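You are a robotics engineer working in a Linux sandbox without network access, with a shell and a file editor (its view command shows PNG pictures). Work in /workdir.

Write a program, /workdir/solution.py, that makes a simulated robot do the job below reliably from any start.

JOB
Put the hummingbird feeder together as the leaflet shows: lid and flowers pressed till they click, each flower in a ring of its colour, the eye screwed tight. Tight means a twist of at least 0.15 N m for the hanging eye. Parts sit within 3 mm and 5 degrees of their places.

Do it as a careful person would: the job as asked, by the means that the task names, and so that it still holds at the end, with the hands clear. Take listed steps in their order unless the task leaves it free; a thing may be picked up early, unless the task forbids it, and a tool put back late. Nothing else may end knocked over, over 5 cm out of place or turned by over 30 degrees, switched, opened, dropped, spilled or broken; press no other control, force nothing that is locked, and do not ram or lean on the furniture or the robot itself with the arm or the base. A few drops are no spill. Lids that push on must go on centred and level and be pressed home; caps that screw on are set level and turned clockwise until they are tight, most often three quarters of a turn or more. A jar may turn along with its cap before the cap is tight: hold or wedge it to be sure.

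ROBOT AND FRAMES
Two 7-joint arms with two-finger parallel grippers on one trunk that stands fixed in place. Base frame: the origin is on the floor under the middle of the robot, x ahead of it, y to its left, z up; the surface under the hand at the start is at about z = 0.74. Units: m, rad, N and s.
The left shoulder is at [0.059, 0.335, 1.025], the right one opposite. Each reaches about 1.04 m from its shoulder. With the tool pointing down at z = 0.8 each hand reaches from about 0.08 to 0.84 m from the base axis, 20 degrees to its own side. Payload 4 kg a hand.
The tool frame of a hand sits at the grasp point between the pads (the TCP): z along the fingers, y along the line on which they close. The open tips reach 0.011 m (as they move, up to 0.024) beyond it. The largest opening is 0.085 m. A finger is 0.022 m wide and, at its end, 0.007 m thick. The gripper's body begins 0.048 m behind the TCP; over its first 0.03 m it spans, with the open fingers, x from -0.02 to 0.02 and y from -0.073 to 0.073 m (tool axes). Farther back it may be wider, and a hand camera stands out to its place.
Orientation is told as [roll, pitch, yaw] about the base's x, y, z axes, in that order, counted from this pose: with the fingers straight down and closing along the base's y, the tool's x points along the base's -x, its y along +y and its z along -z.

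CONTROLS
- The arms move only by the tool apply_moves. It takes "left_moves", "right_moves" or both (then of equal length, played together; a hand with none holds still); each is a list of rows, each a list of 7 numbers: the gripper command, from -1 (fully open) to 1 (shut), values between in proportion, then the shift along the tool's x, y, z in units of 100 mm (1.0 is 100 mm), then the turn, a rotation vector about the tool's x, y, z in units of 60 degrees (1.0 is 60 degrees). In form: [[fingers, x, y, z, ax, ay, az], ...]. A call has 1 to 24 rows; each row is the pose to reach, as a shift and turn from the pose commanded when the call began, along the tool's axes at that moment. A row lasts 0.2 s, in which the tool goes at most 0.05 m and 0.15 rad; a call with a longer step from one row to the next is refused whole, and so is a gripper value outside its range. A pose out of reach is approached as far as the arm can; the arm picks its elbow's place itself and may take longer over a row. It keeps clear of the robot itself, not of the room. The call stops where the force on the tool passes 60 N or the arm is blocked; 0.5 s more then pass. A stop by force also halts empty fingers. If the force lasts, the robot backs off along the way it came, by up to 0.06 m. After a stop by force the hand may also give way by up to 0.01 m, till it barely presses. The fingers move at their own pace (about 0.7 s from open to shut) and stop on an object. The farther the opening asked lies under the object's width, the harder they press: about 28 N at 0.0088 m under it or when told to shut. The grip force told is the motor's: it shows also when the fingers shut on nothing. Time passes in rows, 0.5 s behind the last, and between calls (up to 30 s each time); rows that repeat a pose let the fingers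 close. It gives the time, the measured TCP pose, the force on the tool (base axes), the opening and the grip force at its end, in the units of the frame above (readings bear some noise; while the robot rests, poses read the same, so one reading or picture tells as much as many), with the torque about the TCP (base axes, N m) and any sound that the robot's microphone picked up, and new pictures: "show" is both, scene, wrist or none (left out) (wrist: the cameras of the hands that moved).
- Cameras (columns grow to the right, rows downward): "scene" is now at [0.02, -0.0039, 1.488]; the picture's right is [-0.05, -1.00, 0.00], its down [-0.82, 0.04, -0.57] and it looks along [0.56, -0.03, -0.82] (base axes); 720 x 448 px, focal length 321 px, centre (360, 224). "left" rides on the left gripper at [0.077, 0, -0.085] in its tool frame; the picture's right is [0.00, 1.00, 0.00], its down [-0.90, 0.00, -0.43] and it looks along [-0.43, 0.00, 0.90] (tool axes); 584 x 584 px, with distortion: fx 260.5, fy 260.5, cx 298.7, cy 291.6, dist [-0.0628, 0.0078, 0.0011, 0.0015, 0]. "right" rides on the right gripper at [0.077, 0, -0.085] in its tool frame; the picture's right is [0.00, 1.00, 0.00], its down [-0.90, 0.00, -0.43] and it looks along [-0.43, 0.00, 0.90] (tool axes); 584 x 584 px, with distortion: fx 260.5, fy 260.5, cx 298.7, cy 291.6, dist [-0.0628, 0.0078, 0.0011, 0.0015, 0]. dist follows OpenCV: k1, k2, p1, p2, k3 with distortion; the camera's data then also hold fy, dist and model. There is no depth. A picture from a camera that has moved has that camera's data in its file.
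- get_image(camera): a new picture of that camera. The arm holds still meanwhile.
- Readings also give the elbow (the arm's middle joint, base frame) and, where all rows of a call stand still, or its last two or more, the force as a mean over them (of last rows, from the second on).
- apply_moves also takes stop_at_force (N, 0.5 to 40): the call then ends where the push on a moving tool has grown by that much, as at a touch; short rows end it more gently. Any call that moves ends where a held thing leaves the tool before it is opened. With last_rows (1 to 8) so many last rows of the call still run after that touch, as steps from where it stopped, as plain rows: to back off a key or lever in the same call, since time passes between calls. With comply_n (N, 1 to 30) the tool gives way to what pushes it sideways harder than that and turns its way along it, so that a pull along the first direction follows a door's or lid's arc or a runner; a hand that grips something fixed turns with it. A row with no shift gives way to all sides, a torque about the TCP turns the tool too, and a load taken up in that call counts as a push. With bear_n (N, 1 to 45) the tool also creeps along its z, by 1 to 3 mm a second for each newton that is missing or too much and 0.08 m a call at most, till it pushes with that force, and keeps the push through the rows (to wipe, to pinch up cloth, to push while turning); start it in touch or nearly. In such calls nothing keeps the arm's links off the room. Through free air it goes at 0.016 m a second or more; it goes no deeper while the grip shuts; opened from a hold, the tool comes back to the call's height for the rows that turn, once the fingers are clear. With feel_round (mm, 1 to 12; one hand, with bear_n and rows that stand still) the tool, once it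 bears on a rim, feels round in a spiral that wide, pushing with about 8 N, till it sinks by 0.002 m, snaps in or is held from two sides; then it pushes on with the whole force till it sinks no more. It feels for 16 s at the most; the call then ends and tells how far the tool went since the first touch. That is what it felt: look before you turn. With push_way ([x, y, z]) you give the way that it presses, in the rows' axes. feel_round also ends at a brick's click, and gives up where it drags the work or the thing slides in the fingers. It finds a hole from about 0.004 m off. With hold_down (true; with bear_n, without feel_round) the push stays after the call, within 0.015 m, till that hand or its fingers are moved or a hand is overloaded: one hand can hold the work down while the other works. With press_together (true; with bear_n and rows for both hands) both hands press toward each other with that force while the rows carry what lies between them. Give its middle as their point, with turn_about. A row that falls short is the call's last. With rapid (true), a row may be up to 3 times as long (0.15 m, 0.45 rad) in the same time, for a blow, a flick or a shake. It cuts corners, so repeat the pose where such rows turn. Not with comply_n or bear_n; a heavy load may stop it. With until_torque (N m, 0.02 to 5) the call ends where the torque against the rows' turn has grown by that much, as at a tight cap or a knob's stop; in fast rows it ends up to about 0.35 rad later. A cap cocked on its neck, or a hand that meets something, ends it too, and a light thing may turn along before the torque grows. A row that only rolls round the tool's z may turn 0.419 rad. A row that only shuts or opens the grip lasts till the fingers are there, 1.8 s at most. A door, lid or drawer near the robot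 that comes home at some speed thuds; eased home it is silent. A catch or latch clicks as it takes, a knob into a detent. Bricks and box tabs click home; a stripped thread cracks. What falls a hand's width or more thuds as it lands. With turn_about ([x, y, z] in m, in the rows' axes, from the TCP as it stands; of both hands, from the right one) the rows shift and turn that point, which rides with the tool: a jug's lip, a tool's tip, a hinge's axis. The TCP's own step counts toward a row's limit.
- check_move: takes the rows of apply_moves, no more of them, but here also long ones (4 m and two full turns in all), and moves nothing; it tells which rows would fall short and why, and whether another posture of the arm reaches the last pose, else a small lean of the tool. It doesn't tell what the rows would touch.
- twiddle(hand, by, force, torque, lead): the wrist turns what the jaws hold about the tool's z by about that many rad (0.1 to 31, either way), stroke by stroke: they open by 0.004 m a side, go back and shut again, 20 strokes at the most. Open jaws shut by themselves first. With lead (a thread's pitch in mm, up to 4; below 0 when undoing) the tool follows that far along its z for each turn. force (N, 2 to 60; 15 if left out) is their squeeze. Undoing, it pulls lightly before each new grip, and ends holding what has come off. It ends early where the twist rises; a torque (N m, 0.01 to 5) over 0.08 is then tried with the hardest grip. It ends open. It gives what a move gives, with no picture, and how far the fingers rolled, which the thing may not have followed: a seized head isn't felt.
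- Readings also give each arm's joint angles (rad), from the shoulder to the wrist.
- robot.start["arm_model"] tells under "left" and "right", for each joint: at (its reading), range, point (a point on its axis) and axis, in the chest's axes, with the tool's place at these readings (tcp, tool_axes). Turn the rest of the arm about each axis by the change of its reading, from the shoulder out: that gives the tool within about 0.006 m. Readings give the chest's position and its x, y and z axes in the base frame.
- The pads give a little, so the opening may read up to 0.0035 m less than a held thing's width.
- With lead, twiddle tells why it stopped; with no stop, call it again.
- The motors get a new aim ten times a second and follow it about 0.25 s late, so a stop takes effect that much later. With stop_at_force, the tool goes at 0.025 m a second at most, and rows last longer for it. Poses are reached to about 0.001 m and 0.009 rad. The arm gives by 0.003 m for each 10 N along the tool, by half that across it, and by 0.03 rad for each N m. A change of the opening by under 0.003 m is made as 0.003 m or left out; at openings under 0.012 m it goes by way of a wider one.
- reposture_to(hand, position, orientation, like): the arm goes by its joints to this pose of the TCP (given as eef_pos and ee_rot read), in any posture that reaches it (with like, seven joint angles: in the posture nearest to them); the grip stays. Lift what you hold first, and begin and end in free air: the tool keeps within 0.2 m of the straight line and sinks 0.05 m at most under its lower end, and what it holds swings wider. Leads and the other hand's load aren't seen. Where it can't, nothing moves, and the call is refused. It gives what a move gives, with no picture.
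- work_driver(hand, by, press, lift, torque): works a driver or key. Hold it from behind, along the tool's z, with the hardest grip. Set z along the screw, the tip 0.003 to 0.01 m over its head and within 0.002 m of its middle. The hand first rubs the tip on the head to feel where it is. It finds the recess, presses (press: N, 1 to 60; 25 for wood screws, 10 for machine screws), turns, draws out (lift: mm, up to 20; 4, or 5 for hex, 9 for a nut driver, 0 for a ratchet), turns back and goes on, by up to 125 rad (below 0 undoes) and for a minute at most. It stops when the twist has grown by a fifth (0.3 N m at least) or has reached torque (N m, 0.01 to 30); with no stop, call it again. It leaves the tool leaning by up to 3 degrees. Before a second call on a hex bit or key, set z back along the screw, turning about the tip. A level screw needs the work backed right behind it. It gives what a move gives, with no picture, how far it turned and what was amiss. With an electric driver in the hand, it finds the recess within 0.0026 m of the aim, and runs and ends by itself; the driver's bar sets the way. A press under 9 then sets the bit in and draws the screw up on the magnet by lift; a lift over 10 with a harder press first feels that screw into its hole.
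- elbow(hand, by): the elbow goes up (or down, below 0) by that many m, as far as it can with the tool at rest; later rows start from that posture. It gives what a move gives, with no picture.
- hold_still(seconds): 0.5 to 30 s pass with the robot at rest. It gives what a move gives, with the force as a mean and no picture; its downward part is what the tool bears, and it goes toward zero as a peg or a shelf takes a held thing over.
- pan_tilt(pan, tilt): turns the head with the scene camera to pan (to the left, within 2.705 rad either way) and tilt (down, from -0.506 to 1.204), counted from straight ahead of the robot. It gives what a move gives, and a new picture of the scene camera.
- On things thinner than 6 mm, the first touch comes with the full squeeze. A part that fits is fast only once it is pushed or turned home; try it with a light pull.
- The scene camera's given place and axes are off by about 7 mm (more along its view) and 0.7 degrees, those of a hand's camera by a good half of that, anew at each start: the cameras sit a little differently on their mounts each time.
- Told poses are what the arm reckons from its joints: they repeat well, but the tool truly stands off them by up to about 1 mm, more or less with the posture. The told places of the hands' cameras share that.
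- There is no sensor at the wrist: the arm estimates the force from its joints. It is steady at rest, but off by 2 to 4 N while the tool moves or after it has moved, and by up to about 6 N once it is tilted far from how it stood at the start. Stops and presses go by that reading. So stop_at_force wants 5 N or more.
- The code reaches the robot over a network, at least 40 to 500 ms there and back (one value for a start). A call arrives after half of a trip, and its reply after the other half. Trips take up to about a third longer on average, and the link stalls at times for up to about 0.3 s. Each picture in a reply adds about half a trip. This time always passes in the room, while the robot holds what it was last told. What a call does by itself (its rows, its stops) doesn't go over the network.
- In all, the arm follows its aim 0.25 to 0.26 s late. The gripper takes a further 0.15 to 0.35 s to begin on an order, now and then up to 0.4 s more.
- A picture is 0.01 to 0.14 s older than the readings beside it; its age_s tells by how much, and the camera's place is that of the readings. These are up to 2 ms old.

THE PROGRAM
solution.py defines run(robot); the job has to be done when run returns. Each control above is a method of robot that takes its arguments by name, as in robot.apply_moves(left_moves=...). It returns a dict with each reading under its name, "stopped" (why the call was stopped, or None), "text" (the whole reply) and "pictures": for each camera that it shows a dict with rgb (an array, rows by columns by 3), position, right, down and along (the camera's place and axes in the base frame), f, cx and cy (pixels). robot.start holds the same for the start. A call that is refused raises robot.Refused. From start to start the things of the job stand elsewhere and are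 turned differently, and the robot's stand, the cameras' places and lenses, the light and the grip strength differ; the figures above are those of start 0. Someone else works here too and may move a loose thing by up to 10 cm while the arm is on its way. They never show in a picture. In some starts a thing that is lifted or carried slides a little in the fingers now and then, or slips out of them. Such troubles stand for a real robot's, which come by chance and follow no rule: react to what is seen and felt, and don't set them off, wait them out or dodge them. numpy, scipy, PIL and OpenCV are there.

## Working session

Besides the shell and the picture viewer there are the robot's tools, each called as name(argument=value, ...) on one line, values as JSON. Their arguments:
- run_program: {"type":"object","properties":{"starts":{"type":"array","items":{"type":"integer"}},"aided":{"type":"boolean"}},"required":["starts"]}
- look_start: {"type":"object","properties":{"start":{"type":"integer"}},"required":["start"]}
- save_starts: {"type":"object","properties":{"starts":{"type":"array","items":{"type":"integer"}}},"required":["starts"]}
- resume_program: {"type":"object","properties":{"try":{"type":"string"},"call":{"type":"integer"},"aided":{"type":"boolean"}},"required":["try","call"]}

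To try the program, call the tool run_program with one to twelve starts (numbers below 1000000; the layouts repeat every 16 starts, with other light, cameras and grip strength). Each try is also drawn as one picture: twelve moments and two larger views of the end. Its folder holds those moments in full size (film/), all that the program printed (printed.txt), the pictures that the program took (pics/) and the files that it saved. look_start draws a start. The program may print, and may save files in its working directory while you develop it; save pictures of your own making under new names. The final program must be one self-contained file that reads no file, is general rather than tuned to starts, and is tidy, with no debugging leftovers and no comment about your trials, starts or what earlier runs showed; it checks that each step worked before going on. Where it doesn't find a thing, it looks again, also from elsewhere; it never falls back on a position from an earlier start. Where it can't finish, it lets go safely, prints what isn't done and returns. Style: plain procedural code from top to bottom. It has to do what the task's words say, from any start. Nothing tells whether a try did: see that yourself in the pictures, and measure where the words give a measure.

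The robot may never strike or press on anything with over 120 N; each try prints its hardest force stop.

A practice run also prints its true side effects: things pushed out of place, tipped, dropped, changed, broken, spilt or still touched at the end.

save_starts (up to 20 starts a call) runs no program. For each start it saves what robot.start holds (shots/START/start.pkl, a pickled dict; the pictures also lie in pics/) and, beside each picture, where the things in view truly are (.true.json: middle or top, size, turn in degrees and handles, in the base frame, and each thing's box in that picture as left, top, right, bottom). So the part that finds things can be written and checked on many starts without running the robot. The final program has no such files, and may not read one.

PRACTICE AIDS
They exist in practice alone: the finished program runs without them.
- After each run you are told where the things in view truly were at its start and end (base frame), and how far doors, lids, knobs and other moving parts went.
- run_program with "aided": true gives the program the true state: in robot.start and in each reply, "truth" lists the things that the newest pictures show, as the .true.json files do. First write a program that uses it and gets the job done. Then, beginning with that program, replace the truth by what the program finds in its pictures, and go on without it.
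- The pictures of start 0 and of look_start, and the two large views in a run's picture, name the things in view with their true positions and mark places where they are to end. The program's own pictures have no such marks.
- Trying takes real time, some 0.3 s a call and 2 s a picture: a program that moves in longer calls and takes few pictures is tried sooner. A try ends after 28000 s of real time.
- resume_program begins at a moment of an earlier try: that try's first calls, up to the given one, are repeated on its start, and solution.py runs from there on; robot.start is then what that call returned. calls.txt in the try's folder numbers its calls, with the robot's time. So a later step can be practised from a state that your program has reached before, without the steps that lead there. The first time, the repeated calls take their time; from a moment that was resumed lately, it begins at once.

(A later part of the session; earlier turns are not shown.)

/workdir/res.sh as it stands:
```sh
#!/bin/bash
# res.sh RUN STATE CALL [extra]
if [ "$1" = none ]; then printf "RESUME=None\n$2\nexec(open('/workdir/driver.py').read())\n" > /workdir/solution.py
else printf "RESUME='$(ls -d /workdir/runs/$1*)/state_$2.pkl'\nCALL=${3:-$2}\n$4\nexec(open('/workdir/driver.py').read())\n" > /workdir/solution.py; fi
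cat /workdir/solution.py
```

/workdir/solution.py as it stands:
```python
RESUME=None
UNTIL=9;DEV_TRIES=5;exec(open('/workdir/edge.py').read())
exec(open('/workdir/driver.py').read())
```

```bash
cd /workdir && cat src/10_head.py src/20_geometry.py src/25_shapes.py src/30_arms.py
```

```text
"""Puts the hummingbird feeder together as its leaflet shows.

Order: lid, yellow flowers, white flowers, perch ring, spacer tube, ant moat, hanging eye.
Poses are 4x4 matrices in the base frame. A part's own frame has its origin in the middle
of its foot and its z along the axis that stands upright in the finished feeder.
"""
from collections import Counter
from itertools import cycle, product
from types import SimpleNamespace

import cv2
import numpy as np
from numpy.linalg import inv, norm
from scipy.optimize import least_squares, minimize
from scipy.spatial.transform import Rotation

HANDS = ("left", "right")
SIDE = {"left": 1.0, "right": -1.0}
OTHER = {"left": "right", "right": "left"}
UP = np.array([0.0, 0.0, 1.0])
TOOL_DOWN = np.diag([-1.0, 1.0, -1.0])
THIRD, SIXTH = 2 * np.pi / 3, np.pi / 3
ALL_ROUND = np.radians(np.arange(0, 360, 15))
# How far a measurement may move a pose: along x, y and z, and about them.
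ANY_SHIFT, ANY_POSE = np.array([0.02, 0.02, 0.02, 0, 0, 0]), np.array([0.02, 0.02, 0.02, 0.05, 0.05, 0.3])

# The robot.
UPPER_ARM, FOREARM, WRIST_TO_TCP = 0.4208, 0.3143, 0.3095
JOINT_LIMITS = np.array([3.05, 2.19, 3.05, 2.53, 3.05, 2.04, 3.05])
REACH = 0.715
LOWEST_ELBOW = 1.2  # well above anything that stands beside the table
FULL_OPENING = 0.085
GAPE, RELEASE = 0.018, 0.011  # how much wider than a part the fingers open to take it, and to let it go
CAMERA_IN_TOOL = np.array([0.077, 0.0, -0.085])
FULL_LEAN = 0.68  # at this lean the hand's camera looks straight down on what the fingers hold
CARRY_Z = 0.92  # a held part is clear of the rod and of everything on the table
TRAVEL_Z = 1.0  # so is a hand that swings by its joints
LOOKING_Z = 1.04  # the camera's height for a close look, with the hand clear of everything

# The feeder.
TABLE = 0.74
NEAREST, FARTHEST = 0.2, 0.78  # large parts lie between the table's edge and the leaflets
LID_TOP = TABLE + 0.037
ROD_TOP = TABLE + 0.12
PORT_CIRCLE = 0.05
ROOM = 0.045  # how far the feeder is moved away from a part that it hems in
MOST_ASKEW = np.radians(3.5)
THREAD_PITCH = 0.00115
TIGHT = 0.35  # the twist that ends the screwing: well over the 0.15 N m asked, since it is only estimated
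# Round edges that can be measured from above: their height on the part, and the radii between which they lie.
RING, DOT, DISH_RIM = (0.011, 0.0085, 0.012), (0.0215, 0.0005, 0.0035), (0.032, 0.069, 0.075)
# The large parts as seen from above: their tone, the heights at which it may be, and the radii between which it lies.
LARGE = {"dish": SimpleNamespace(tone="white", heights=[0.028], inner=0.03, outer=0.072),
         "lid": SimpleNamespace(tone="red", heights=[0.011], inner=0.03, outer=0.075),
         "perch": SimpleNamespace(tone="dark", heights=[0.004, 0.022, 0.042], inner=0.092, outer=0.099)}

# For each part: its tone and a round edge on top; the width that the fingers take, the height of their lowest
# corner and the ways they may face; the height of its seat over the table and how far above that it meets the rod
# or its hole; the force that clicks it home; and the tilts at which it can rest. A part that rests at a tilt with
# a grip given, as (height on its axis, width), is picked up there and passed to the other hand.
FLOWER = dict(mark=DOT, width=0.025, corner=0.0145, bearings=ALL_ROUND, seat=0.0245, entry=0.012, click=18,
              rests={0: None, 53: None, 90: (-0.0025, 0.008), 180: (0.0025, 0.008)})
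PARTS = {kind: SimpleNamespace(**facts) for kind, facts in {
    "lid": dict(tone="red", mark=(0.024, 0.0035, 0.0155), width=0.028, corner=0.013, bearings=ALL_ROUND,
                seat=0.026, entry=0.094, click=20, rests={0: None}),
    "yellow flower": dict(FLOWER, tone="yellow"),
    "white flower": dict(FLOWER, tone="white"),
    "perch": dict(tone="dark", mark=(0.014, 0.014, 0.0205), width=0.038, corner=0.002,
                  bearings=SIXTH + THIRD * np.arange(3), seat=0.0365, entry=0.0135, click=0, rests={0: None}),
    "spacer": dict(tone="black", mark=(0.035, 0.0035, 0.0105), width=0.018, corner=0.016, bearings=ALL_ROUND,
                   seat=0.05, entry=0.07, click=0, rests={0: None, 90: (0.0, 0.018)}),
    "moat": dict(tone="red", mark=(0.024, 0.025, 0.0295), width=0.056, corner=0.008, bearings=ALL_ROUND,
                 seat=0.085, entry=0.035, click=0, rests={0: None, 90: (-0.005, 0.056), 180: (0.005, 0.056)}),
    "eye": dict(tone="yellow", mark=None, width=0.006, corner=0.024, bearings=np.array([0, np.pi]),
                seat=0.116, entry=0.004, click=0, rests={0: None, 108: (0.006, 0.026)}),
}.items()}
BORE = 10  # square mm of dark in a yellow disc that mark it as a thumb nut
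STEPS = ["lid"] + 3 * ["yellow flower"] + 3 * ["white flower"] + ["perch", "spacer", "moat", "eye"]
TRIES = 8
FLOWERS = ("yellow flower", "white flower")

bot = SimpleNamespace()


class Trouble(Exception):
    """A step went wrong in a way that another attempt may put right."""


def tried(action, *arguments):
    """Does the action, and tells what went wrong if something did. Returns whether it worked."""
    try:
        action(*arguments)
    except (Trouble, bot.robot.Refused) as trouble:
        print(f"Trouble: {trouble}.")
        return False
    return True


# ---------------------------------------------------------------- geometry

def frame(position=(0, 0, 0), rotvec=(0, 0, 0)):
    pose = np.eye(4)
    pose[:3, :3] = Rotation.from_rotvec(rotvec).as_matrix()
    pose[:3, 3] = position
    return pose


def shifted(pose, shift):
    return frame(shift) @ pose


def nudged(pose, change):
    """The pose after a shift and a turn about its own origin, both given along the base's axes."""
    return frame(pose[:3, 3] + change[:3], change[3:]) @ shifted(pose, -pose[:3, 3])


def apply(pose, points):
    return np.asarray(points) @ pose[:3, :3].T + pose[:3, 3]


def rotvec_of(pose):
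    return Rotation.from_matrix(pose[:3, :3]).as_rotvec()


def heading(angle):
    return np.stack([np.cos(angle), np.sin(angle), np.zeros_like(angle)], axis=-1)


def bearing_of(vector):
    return np.arctan2(vector[1], vector[0])


def tilt_of(pose):
    return np.arccos(np.clip(pose[2, 2], -1, 1))


def apart(a, b):
    """The level distance between two poses."""
    return norm(a[:2, 3] - b[:2, 3])


def wrapped(angle, period=2 * np.pi):
    return (angle + period / 2) % period - period / 2


def tool_pose(position, bearing, lean):
    """Fingers down, the camera's side toward the bearing, the wrist leaning away from that side."""
    return frame(position, bearing * UP) @ frame(rotvec=(0, -lean, 0)) @ frame(rotvec=(np.pi, 0, 0))


def camera_over(point, height, pose, back=0.0, left=0.0):
    """The pose with the same orientation that has the hand's camera at that height over the point,
    or drawn back from there toward the wrist, or to the left."""
    ahead = heading(bearing_of(pose[:3, 0]))
    camera = np.append(point[:2], height) - back * ahead + left * np.cross(UP, ahead)
    return shifted(pose, camera - apply(pose, CAMERA_IN_TOOL))


# ---------------------------------------------------------------- shapes

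def turned(*profile):
    """Points on a convex solid of revolution, from (radius, height) pairs in mm."""
    rings = [radius * heading(np.linspace(0, 2 * np.pi, 10 + int(radius), endpoint=False)) + height * UP
             for radius, height in profile]
    return np.vstack(rings) / 1000


def wire(path, radius):
    """Convex pieces of a wire that runs through the points of the path, all in mm."""
    ball = np.vstack([turned((radius, 0), (0.7 * radius, 0.7 * radius), (0.7 * radius, -0.7 * radius)),
                      np.outer([radius, -radius], UP) / 1000])[::2]
    return [np.vstack([ball + a / 1000, ball + b / 1000]) for a, b in zip(path, path[1:])]


# Each part as a list of convex pieces.
FLOWER_SHAPE = [turned((10, 12.5), (13.7, 19), (13.7, 25)), turned((2.5, 0), (4, 3), (4, 12))]
EYE_LOOP = wire(13.3 * heading(np.linspace(0, 2 * np.pi, 13))[:, [0, 2, 1]] + 31 * UP, 2.8)
PERCH_RIM = wire(96 * heading(np.linspace(0, 2 * np.pi, 37)) + 2.5 * UP, 2.5)
PERCH_SPOKES = [wire(np.outer(np.linspace(21, 96, 16), heading(k * THIRD)) + 2.5 * UP, 2.5) for k in range(3)]
SHAPES = {
    "dish": [turned((64, 0), (72, 32)), turned(*[(3.5, height) for height in range(30, 121, 6)])],
    "lid": [turned((14, 11), (14, 24)), turned((76, 0), (76, 11))],
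    "yellow flower": FLOWER_SHAPE,
    "white flower": FLOWER_SHAPE,
    "perch": sum(PERCH_SPOKES, [turned((19, 0), (19, 14))] + PERCH_RIM),
    "perch's rim": PERCH_RIM,
    "spacer": [turned((9, 0), (9, 12), (9, 24), (9, 35))],
    "moat": [turned((28, 0), (28, 12), (28, 24))],
    "eye": [turned((13, 0), (13, 16))] + EYE_LOOP,
    "eye's top": [turned((13, 15), (13, 16))] + EYE_LOOP,
}


def points_of(kind, pose):
    return apply(pose, np.vstack(SHAPES[kind]))


def middle_of(kind, pose):
    points = points_of(kind, pose)
    return (points.min(axis=0) + points.max(axis=0)) / 2


def resting(kind, place, tilt=0.0, turn=0.0):
    """The pose of a part that rests at that tilt, with its middle over the place and its lowest point on it."""
    pose = frame(rotvec=turn * UP) @ frame(rotvec=(tilt, 0, 0))
    return shifted(pose, place - np.append(middle_of(kind, pose)[:2], points_of(kind, pose)[:, 2].min()))


def ports_of(lid, height):
    """The middles of the lid's six ports; the even ones have the yellow rings."""
    return apply(lid, PORT_CIRCLE * heading(SIXTH * np.arange(6)) + height * UP)


def port_at(pose):
    """The port nearest to a pose that is given in the lid's own frame."""
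    return int(np.rint(bearing_of(pose[:3, 3]) / SIXTH)) % 6


def finger_reach(opening):
    """How far the finger tips lie beyond the TCP."""
    return np.sqrt(0.05715 ** 2 - (opening / 2 - 0.0049) ** 2) - 0.0325


def hand_boxes(opening):
    """The hand as boxes in the tool frame, each as its lowest and its highest corner."""
    pad, tip = opening / 2, finger_reach(opening)
    finger = np.array([[[-0.011, pad, tip - 0.015], [0.011, pad + 0.009, tip]],
                       [[-0.011, pad, tip - 0.037], [0.011, pad + 0.014, tip - 0.015]],
                       [[-0.02, pad - 0.004, -0.048], [0.02, pad + 0.04, tip - 0.036]]])
    body = np.array([[[-0.02, -0.073, -0.1], [0.02, 0.073, -0.048]],
                     [[-0.058, -0.02, -0.118], [-0.02, 0.02, -0.082]],
                     [[0.03, -0.014, -0.118], [0.096, 0.014, -0.085]],
                     [[0.03, -0.046, -0.17], [0.075, 0.046, -0.135]],
                     [[-0.042, -0.042, -0.36], [0.042, 0.042, -0.1]]])
    return np.sort(np.concatenate([finger, finger * [1, -1, 1], body]), axis=1)


def box_points(boxes, count):
    shares = np.stack(np.meshgrid(*[np.linspace(0, 1, count)] * 3), axis=-1).reshape(-1, 3)
    return boxes[:, :1] + shares * (boxes[:, 1:] - boxes[:, :1])


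def hand_points(pose, opening):
    return apply(pose, box_points(hand_boxes(opening), 4).reshape(-1, 3))


def clearance(pose, opening, obstacles):
    """The least distance between the hand and the obstacles' points."""
    near = apply(inv(pose), obstacles[norm(obstacles - apply(pose, [0, 0, -0.06]), axis=1) < 0.16])
    boxes = hand_boxes(opening)
    beyond = np.maximum(np.maximum(boxes[:, :1] - near, near - boxes[:, 1:]), 0)
    return np.sqrt(np.sum(beyond ** 2, axis=2).min(initial=1.0))


# ---------------------------------------------------------------- arms

def shoulder(hand):
    return np.array([0.059, 0.335 * SIDE[hand], 1.025])


def outward(hand, point):
    return bearing_of(point - shoulder(hand))


def shoulder_to_wrist(hand, pose):
    return apply(pose, [0, 0, -WRIST_TO_TCP]) - shoulder(hand)


def nearer_hand(point):
    return "left" if point[1] > -0.02 else "right"


def zyz_angles(rotations):
    return np.stack([np.arctan2(rotations[:, 1, 2], rotations[:, 0, 2]),
                     np.arccos(np.clip(rotations[:, 2, 2], -1, 1)),
                     np.arctan2(rotations[:, 2, 1], -rotations[:, 2, 0])], axis=1)


def postures(hand, pose):
    """Joint angles that reach the pose, for several swings of the elbow, with a cost for each: infinite where the
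    pose is out of reach. The wrist always bends the same way, since it can't be flipped over with a load."""
    swings = np.radians([5, 15, 25, 35, 45, 55])
    line = shoulder_to_wrist(hand, pose)
    span = norm(line)
    if not 0.27 < span < REACH:
        return np.zeros((len(swings), 7)), np.full(len(swings), np.inf)
    along = line / span
    across = np.cross(UP, along) / norm(along[:2])
    to_elbow = (UPPER_ARM ** 2 - FOREARM ** 2 + span ** 2) / (2 * span)
    bulge = np.outer(np.cos(swings), np.cross(along, across)) + np.outer(np.sin(swings), SIDE[hand] * across)
    elbows = to_elbow * along + np.sqrt(UPPER_ARM ** 2 - to_elbow ** 2) * bulge
    upper, fore, hinge = elbows / UPPER_ARM, (line - elbows) / FOREARM, np.cross(bulge, along)
    at_shoulder = zyz_angles(np.stack([np.cross(hinge, upper), hinge, upper], axis=2))
    at_elbow = np.arccos(np.sum(upper * fore, axis=1))
    at_wrist = zyz_angles(np.stack([np.cross(hinge, fore), hinge, fore], axis=1) @ pose[:3, :3] * [-1, -1, 1])
    side = SIDE[hand]
    joints = np.column_stack([at_shoulder, at_elbow, at_wrist]) * [-side, 1, side, 1, side, 1, side]
    spare = (JOINT_LIMITS - np.abs(joints)).min(axis=1)
    off_trunk = norm((shoulder(hand) + np.linspace(elbows, line, 4))[..., :2], axis=2).min(axis=0)
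    cost = (np.maximum(0.7 - spare, 0) * 4 + np.maximum(0.6 - joints[:, 5], 0) * 3 + np.abs(swings - 0.4) * 0.5
            + max(span - 0.66, 0) * 15 + np.maximum(0.28 - off_trunk, 0) * 25 + max(-0.45 - side * line[1], 0) * 15)
    return joints, np.where((spare > 0.15) & (off_trunk > 0.18), cost, np.inf)


def lifted(hand, pose):
    """The pose at travelling height, drawn in or pushed out as far as the arm needs there."""
    pose = shifted(pose, max(TRAVEL_Z - pose[2, 3], 0) * UP)
    line = shoulder_to_wrist(hand, pose)
    level = np.sqrt(np.clip(line @ line, 0.32 ** 2, 0.68 ** 2) - line[2] ** 2)
    return shifted(pose, (level - norm(line[:2])) * heading(bearing_of(line)))


def best_posture(hand, poses):
    """The cost of passing through the poses in one posture, and that posture's joint angles at the first."""
    joints, costs = zip(*(postures(hand, pose) for pose in poses))
    total = np.mean(costs, axis=0) + 0.3 * np.ptp(joints, axis=0).max(axis=1) ** 2
    return total.min(), joints[0][total.argmin()]


def effort(hand, *poses):
    """The cost of coming down from travelling height through the poses; infinite if the arm can't."""
    return best_posture(hand, [lifted(hand, poses[0]), *poses])[0]


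def pose_of(hand):
    pose = frame(bot.reply[hand + "_eef_pos"])
    pose[:3, :3] = Rotation.from_euler("xyz", bot.reply[hand + "_ee_rot"]).as_matrix() @ TOOL_DOWN
    return pose


def width_of(hand):
    return bot.reply[hand + "_gripper_width"]


def twist_of(hand):
    return bot.reply[hand + "_ft_torque"][2]


def call(control, **arguments):
    """Works a control of the robot, and notices when a held part is lost."""
    bot.reply = getattr(bot.robot, control)(**arguments)
    bot.sounds += str(bot.reply.get("heard", ""))
    if bot.reply["stopped"]:
        bot.aim = {hand: pose_of(hand) for hand in HANDS}
    for hand, held in bot.held.items():
        if held and width_of(hand) < held.width / 2:
            bot.last_place = pose_of(hand)
            let_go(hand)  # the fingers may have shut on the rod instead
            raise Trouble(f"the {held.kind} slipped out of the {hand} hand")
    return bot.reply


def play(hand, steps, **options):
    """Plays rows given as (shift, rotation vector) in the tool's axes. Returns why they stopped, if they did."""
    fingers = 1 - 2 * bot.opening[hand] / FULL_OPENING
    rows = [[float(v) for v in (fingers, *(shift * 10), *(turn / np.radians(60)))] for shift, turn in steps]
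    return call("apply_moves", **{hand + "_moves": rows}, **options)["stopped"]


def rest(hand, rows=1, **options):
    return play(hand, [(np.zeros(3), np.zeros(3))] * rows, **options)


def move(hand, target, step=0.04, swing=0.14, **options):
    """Moves the tool in a straight line. Returns why it stopped early, if it did."""
    while True:
        way = inv(bot.aim[hand]) @ target
        shift, turn = way[:3, 3], rotvec_of(way)
        count = int(max(norm(shift) / step, norm(turn) / swing)) + 1
        shares = np.minimum(np.arange(1, min(count + 1, 24) + 1) / count, 1)
        stopped = play(hand, [(shift * share, turn * share) for share in shares], **options)
        aim = bot.aim[hand] @ frame(shift * shares[-1], turn * shares[-1])
        gap = inv(aim) @ pose_of(hand)
        # Rows count from the commanded pose, which isn't told: it is tracked, and drawn toward the measured one.
        astray = stopped or norm(gap[:3, 3]) > 0.003 or norm(rotvec_of(gap)) > 0.03
        bot.aim[hand] = pose_of(hand) if astray else aim @ frame(gap[:3, 3] / 4, rotvec_of(gap) / 4)
        if stopped or shares[-1] == 1:
            return stopped


def off_by(hand, target):
    gap = inv(target) @ pose_of(hand)
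    return max(norm(gap[:3, 3]), 0.05 * norm(rotvec_of(gap)))


def go(hand, target, tolerance=0.004, **options):
    """Moves through free air, and makes sure that the tool has arrived."""
    for _ in range(3):
        if move(hand, target, **options):
            raise Trouble(f"the {hand} hand was stopped: {bot.reply['stopped']}")
        if off_by(hand, target) < tolerance:
            return
    if off_by(hand, target) > 0.004:
        raise Trouble(f"the {hand} hand fell short")


def set_opening(hand, opening):
    if bot.opening[hand] != min(opening, FULL_OPENING):
        bot.opening[hand] = min(opening, FULL_OPENING)
        rest(hand, 2)


def let_go(hand):
    bot.held[hand] = None
    set_opening(hand, width_of(hand) + RELEASE)


def rise(hand):
    here = pose_of(hand)
    if here[2, 3] < CARRY_Z - 0.015:
        move(hand, shifted(here, (CARRY_Z - here[2, 3]) * UP))


def straight_way(hand, target):
    """Poses on a straight line to the target that the arm can follow, turning either way round; None if it can't."""
    here = pose_of(hand)
    short = wrapped(2 * np.arctan2(*Rotation.from_matrix((target @ inv(here))[:3, :3]).as_quat()[2:]))
    tipping = rotvec_of(inv(frame(rotvec=short * UP) @ here) @ target)
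    for turn in (short, short - np.copysign(2 * np.pi, short)):
        change = np.append((target - here)[:3, 3], turn * UP)
        way = [nudged(here, share * change) @ frame(rotvec=share * tipping) for share in np.arange(1, 19) / 18]
        joints, costs = zip(*(postures(hand, pose) for pose in way))
        now = np.broadcast_to(bot.reply[hand + "_joint angles"], joints[0].shape)
        smooth = np.abs(np.diff([now, *joints], axis=0)).max(axis=(0, 2)) < 1
        if np.any(smooth & np.isfinite(np.sum(costs, axis=0))):
            return way[2::3] if norm(tipping) > 0.7 else way[5::6] if abs(turn) > 1.2 else way[-1:]
    return None


def carry_to(hand, target):
    """Carries a load along a straight line, on which it stays upright and low. The elbow tends to sink as the wrist
    turns, and is raised again. Returns whether the tool has arrived."""
    for pose in straight_way(hand, target) or []:
        if move(hand, pose) or off_by(hand, pose) > 0.01:
            break
        if bot.reply[hand + "_elbow"][2] < LOWEST_ELBOW:
            call("elbow", hand=hand, by=LOWEST_ELBOW + 0.1 - bot.reply[hand + "_elbow"][2])
    return off_by(hand, target) < 0.01


def swing_to(hand, poses):
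    """Brings the arm over the first of the poses, in a posture that suits them all. Returns whether it found a way."""
    via = lifted(hand, poses[0])
    cost, joints = best_posture(hand, [via, *poses])
    if not np.isfinite(cost):
        return False
    if pose_of(hand)[2, 3] < TRAVEL_Z - 0.01:
        move(hand, lifted(hand, pose_of(hand)))
    orientation = Rotation.from_matrix(via[:3, :3] @ TOOL_DOWN).as_euler("xyz")
    try:
        call("reposture_to", hand=hand, position=via[:3, 3].tolist(), orientation=orientation.tolist(),
             like=joints.tolist())
    except bot.robot.Refused:
        return False
    bot.aim[hand] = pose_of(hand)
    return not bot.reply["stopped"]


def park(hand):
    """Takes an empty hand out of the way of the other."""
    place = tool_pose([0.27, 0.48 * SIDE[hand], 1.08], 0.35 * SIDE[hand], 0)
    if off_by(hand, place) > 0.02:
        rise(hand)
        swing_to(hand, [place])
        go(hand, place)


def travel_easiest(hand, ways, alone=True):
    """Of several ways, each an extra cost and a list of poses, takes the easiest that the arm finds, as far as its
    first pose, which lies above the things on the table. Returns that way's poses."""
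    if alone:
        park(OTHER[hand])
    rise(hand)
    costs = [extra + effort(hand, *poses) for extra, poses in ways]
    ways = [ways[index][1] for index in np.argsort(costs)[:4] if np.isfinite(costs[index])]
    at_ease = [tool_pose([0.42, 0.2 * SIDE[hand], TRAVEL_Z], 0, 0)]
    for poses in ways + [at_ease] + ways:
        if bot.held[hand] and carry_to(hand, poses[0]) or swing_to(hand, poses):
            go(hand, poses[0])
            if poses is not at_ease:
                return poses
    raise Trouble(f"the {hand} arm finds no way there")


def travel(hand, *poses, alone=True):
    travel_easiest(hand, [(0, poses)], alone)
```

```bash
cd /workdir && cat driver.py && ./res.sh none ""
```

```text
# development driver: runs the program with logging and comparisons against the truth
import copy,traceback,os
exec(open('/workdir/dev.py').read())
exec(source())
_run=run
TRIES=globals().get('DEV_TRIES',TRIES)
G=globals()
def _truth(kind,near=None):
    for e in P.log[::-1][:3]:
        T=[t for t in e['truth'] or [] if NAMES.get(t['name'])==kind]
        if T: return min(T,key=lambda t:norm(np.array(t['centre'])-near)) if near is not None else T[0]
def _cmp(kind,pose):
    c=apply(pose,np.array([0,0,(np.vstack(SHAPES[kind])[:,2].max())/2]))
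    t=_truth(kind,c); s=f"{kind} at {c.round(3)} tilt {np.degrees(tilt_of(pose)):.0f} turn {np.degrees(bearing_of(pose[:3,0])):.0f}"
    if t: s+=f" | err {((c-t['centre'])*1000).round(1)} true tilt {t['tilt']} yaw {t['yaw']}"
    return s
def _d(tool): return 'b%d l%d'%(np.degrees(bearing_of(tool[:3,0])),np.degrees(np.arcsin(tool[2,0])))
def _wrap(name,after=None,before=None,tag=None):
    f=G[name]
    def g(*a,**k):
        old=P.tag
        if tag: P.tag=tag(*a,**k)
        if before: before(*a,**k)
        try: r=f(*a,**k)
        finally: P.tag=old
        if after:
            try: after(r,*a,**k)
            except Trouble: raise
            except Exception: traceback.print_exc()
        return r
    G[name]=g
class Done(BaseException): pass
def _state(kind):
    st={k:v for k,v in vars(bot).items() if k not in('robot','reply','sides')}
    pickle.dump(st,open(f'state_{P.n}.pkl','wb')); print(f"== #{P.n} t={bot.reply['clock']:.0f} {kind}")
    if len(bot.fitted)>=G.get('UNTIL',99): raise Done
def _examined(r,thing): print('  examine',r,_cmp(thing.kind,thing.pose))
def _ms(r,views,kind,place): print(f'     match {kind} {r[1]:.3f} tilt {np.degrees(tilt_of(r[0])):.0f} z {points_of(kind,r[0])[:,2].min():.4f}')
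def _hold(r,hand,view):
    h=bot.held[hand]; print('  held',_cmp(h.kind,pose_of(hand)@h.pose),'moved',((pose_of(hand)@h.pose-pose_of(hand)@G['_h0'])[:3,3]*1000).round(1))
def _drop(where):
    # DROPS: list of (kind, where[, dx, dy, dz]); the fingers open there once, as if the part had slipped
    def f(r,hand,*a,**k):
        for d in G.get('DROPS',[]):
            if bot.held[hand] and d[0]==bot.held[hand].kind and d[1].replace('edge','rise').replace('rod','aim').replace('near','aim').replace('over','aim')==where:
                G['DROPS'].remove(d)
                if d[1]=='near':  # (kind,'near',radius,bearing offset,height of the foot over the table)
                    p=pose_of(hand)@bot.held[hand].pose; b=bearing_of((p-bot.feeder)[:3,3])+d[3]
                    s=np.append((bot.feeder[:3,3]+d[2]*heading(b))[:2],TABLE+d[4])-p[:3,3]
                    move(hand,shifted(pose_of(hand),s*[1,1,0])); descend(hand,shifted(pose_of(hand),s*[0,0,1]),6)
                elif d[1]=='over':  # from the carrying height, at that radius
                    p=pose_of(hand)@bot.held[hand].pose; b=bearing_of((p-bot.feeder)[:3,3])+d[3]
                    move(hand,shifted(pose_of(hand),(bot.feeder[:3,3]+d[2]*heading(b)-p[:3,3])*[1,1,0]))
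                elif d[1]=='rod':  # on the way down the rod, at that share of the way from its top
                    part=PARTS[d[0]]; top=ROD_TOP-TABLE-part.seat
                    go(hand,shifted(r,(top+.02)*UP)); go(hand,shifted(r,(top+.007)*UP),tolerance=.0003); descend(hand,shifted(r,top*(1-d[2])*UP))
                elif d[1]=='edge':  # set down at that place, as if someone had moved it there
                    held=bot.held[hand]; area,bot.area=bot.area,(d[2]+.02,d[3]+.035,-1)
                    ways=[way_to(None,resting(held.kind,np.array([d[2],d[3],TABLE]),held.tilt,t)@inv(held.pose)) for t in ALL_ROUND]
                    way=travel_easiest(hand,[(strain(hand,w,.04),w) for w in ways]); bot.area=area
                    descend(hand,shifted(way[1],d[4]*UP),6)
                elif len(d)>2: go(hand,nudged(pose_of(hand),np.array((list(d[2:])+[0]*6)[:6],float)))
                print('  DROP',d,pose_of(hand)[:3,3]); h,bot.held[hand]=bot.held[hand],None
                set_opening(hand,h.width+0.006); rest(hand,3); bot.held[hand]=h; set_opening(hand,0); rest(hand,3)
                return
    return f
def _instrument():
    _wrap('fit',before=_state)
    _wrap('survey',tag=lambda **k:'survey',after=lambda r,**k:print('  survey',k or '',[(t.kind[:6],*t.pose[:2,3].round(2).tolist()) for t in bot.things]))
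    _wrap('calibrate',tag=lambda *a:'calibrate',after=lambda r,h,l:print('  mount',h,(bot.mount[h][:3,3]*1000).round(1),(rotvec_of(bot.mount[h])*1000).round(1)))
    _wrap('examine',tag=lambda t:'examine '+t.kind,after=_examined)
    _wrap('match_small',after=_ms)
    _wrap('look_again',tag=lambda h,t:'again '+t.kind,after=lambda r,h,t:print('  again',_cmp(t.kind,t.pose)))
    _wrap('take_hold',before=lambda t,g:print('  pick',g.hand,_d(t.pose@g.pose),'ROUGH'*g.rough,'%.3f'%g.width),after=lambda r,t,g:print('  width',width_of(g.hand)))
    _wrap('aim_at_seat',tag=lambda h:'aim '+bot.held[h].kind,after=lambda r,h:print('  aim',h,_d(r),_cmp('lid',bot.feeder) if bot.fitted else _cmp('dish',shifted(bot.feeder,-.026*UP))))
    _wrap('measure_hold',before=lambda h,v:G.update(_h0=bot.held[h].pose),after=_hold)
    _wrap('lower',after=lambda r,*a:print(f'  lower above {r*1000:.1f}'))
    _wrap('find_on_feeder',tag=lambda k,n:'confirm '+k,after=lambda r,k,n:print('  on feeder',r is not None and _cmp(k,r),''.join(str(int(bot.ports.get(p,2))) for p in range(6))))
    _wrap('press_home',tag=lambda *a:'press',after=lambda r,*a:print('  press',r))
    _wrap('shift_feeder',tag=lambda *a:'shift',before=lambda b:print('  SHIFT',round(np.degrees(b))))
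    _wrap('follow_perch',after=lambda r,v:print('  askew %.1f'%np.degrees(bot.askew)))
    _wrap('pinch_and_move',before=lambda p,w,*a:print('  PINCH',p,w))
    _wrap('pass_on',tag=lambda *a:'pass')
    _wrap('carry_to',after=lambda r,h,t:r or print('     CARRY FAILED',h,straight_way(h,t) is not None,pose_of(h)[:3,3],t[:3,3],_d(pose_of(h)),_d(t),bot.reply[h+'_joint angles']))
    _wrap('roll',after=lambda r,h,a,*x,**k:a>0 and G.setdefault('_tw',[]).append(('STOP ' if r else '' if a<.06 else '|')+'%.2f'%bot.reply[h+'_ft_torque'][2]))
    _wrap('half_turn',after=lambda r,h,i:(G.setdefault('_st',[]).append(' '.join(G.pop('_tw'))),r and print('  strokes',len(G['_st']),' '.join(G.pop('_st')),'w',width_of(h))))
    _wrap('rise',after=_drop('rise')); _wrap('aim_at_seat',after=_drop('aim')); _wrap('lower',after=_drop('lower')); _wrap('carry_to',after=_drop('carry'))
    if 'HOOK' in G: HOOK()
def _final():
    for e in P.log[::-1][:1]:
        T={}
        for t in e['truth'] or []:
            if t['name'] in NAMES: T.setdefault(NAMES[t['name']],[]).append(t)
        if 'lid' in T:
            l=T['lid'][0]; print('FINAL',[(k[:3],round(1000*norm(np.subtract(t['centre'],l['centre'])[:2])),round(1000*t['centre'][2]),t['tilt'],*([round(wrapped(t['yaw']-l['yaw'],120))] if k=='perch' else [])) for k in T for t in T[k]])
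def run(robot):
    global P
    import sys
    out=sys.stdout; sys.stdout=open('log.txt','w',buffering=1)
    if 'SETUP' in G: SETUP(np.random.default_rng(int(abs(robot.start['left_eef_pos'][0]*1e4+robot.start['right_eef_pos'][1]*1e7+robot.start['pictures']['scene']['f']*1e3))+G.get('SEED',0)))
    P=Proxy(robot,globals().get('VERBOSE',1)); P.n=globals().get('CALL',0)
    P.extra=lambda h:dict(mount=bot.mount.get(h),held=copy.deepcopy(bot.held.get(h)),feeder=bot.feeder)
    _instrument()
    try:
        if RESUME:
            vars(bot).update(askew=0.,last_place=np.eye(4),sides=cycle(np.radians([0, 180, 90, 270])))
            vars(bot).update(pickle.load(open(RESUME,'rb')),robot=P,reply=robot.start)
            if 'left_eef_pos' not in robot.start: bot.reply=P.hold_still(seconds=0.5)
            if 'LAST' in G: bot.last_place=frame(LAST)
            G.get('MAIN',assemble)()
        else: _run(P)
    except Done: pass
    finally:
        _final(); print('cpu',time.process_time(),'clock',P.last['clock'],'calls',P.n); P.save()
        sys.stdout=out; L=open('log.txt').read().split('\n')
        print(sum('Trouble' in l for l in L),'troubles;',*[l for l in L if 'complete' in l or 'Not done' in l])
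RESUME=None

exec(open('/workdir/driver.py').read())
```

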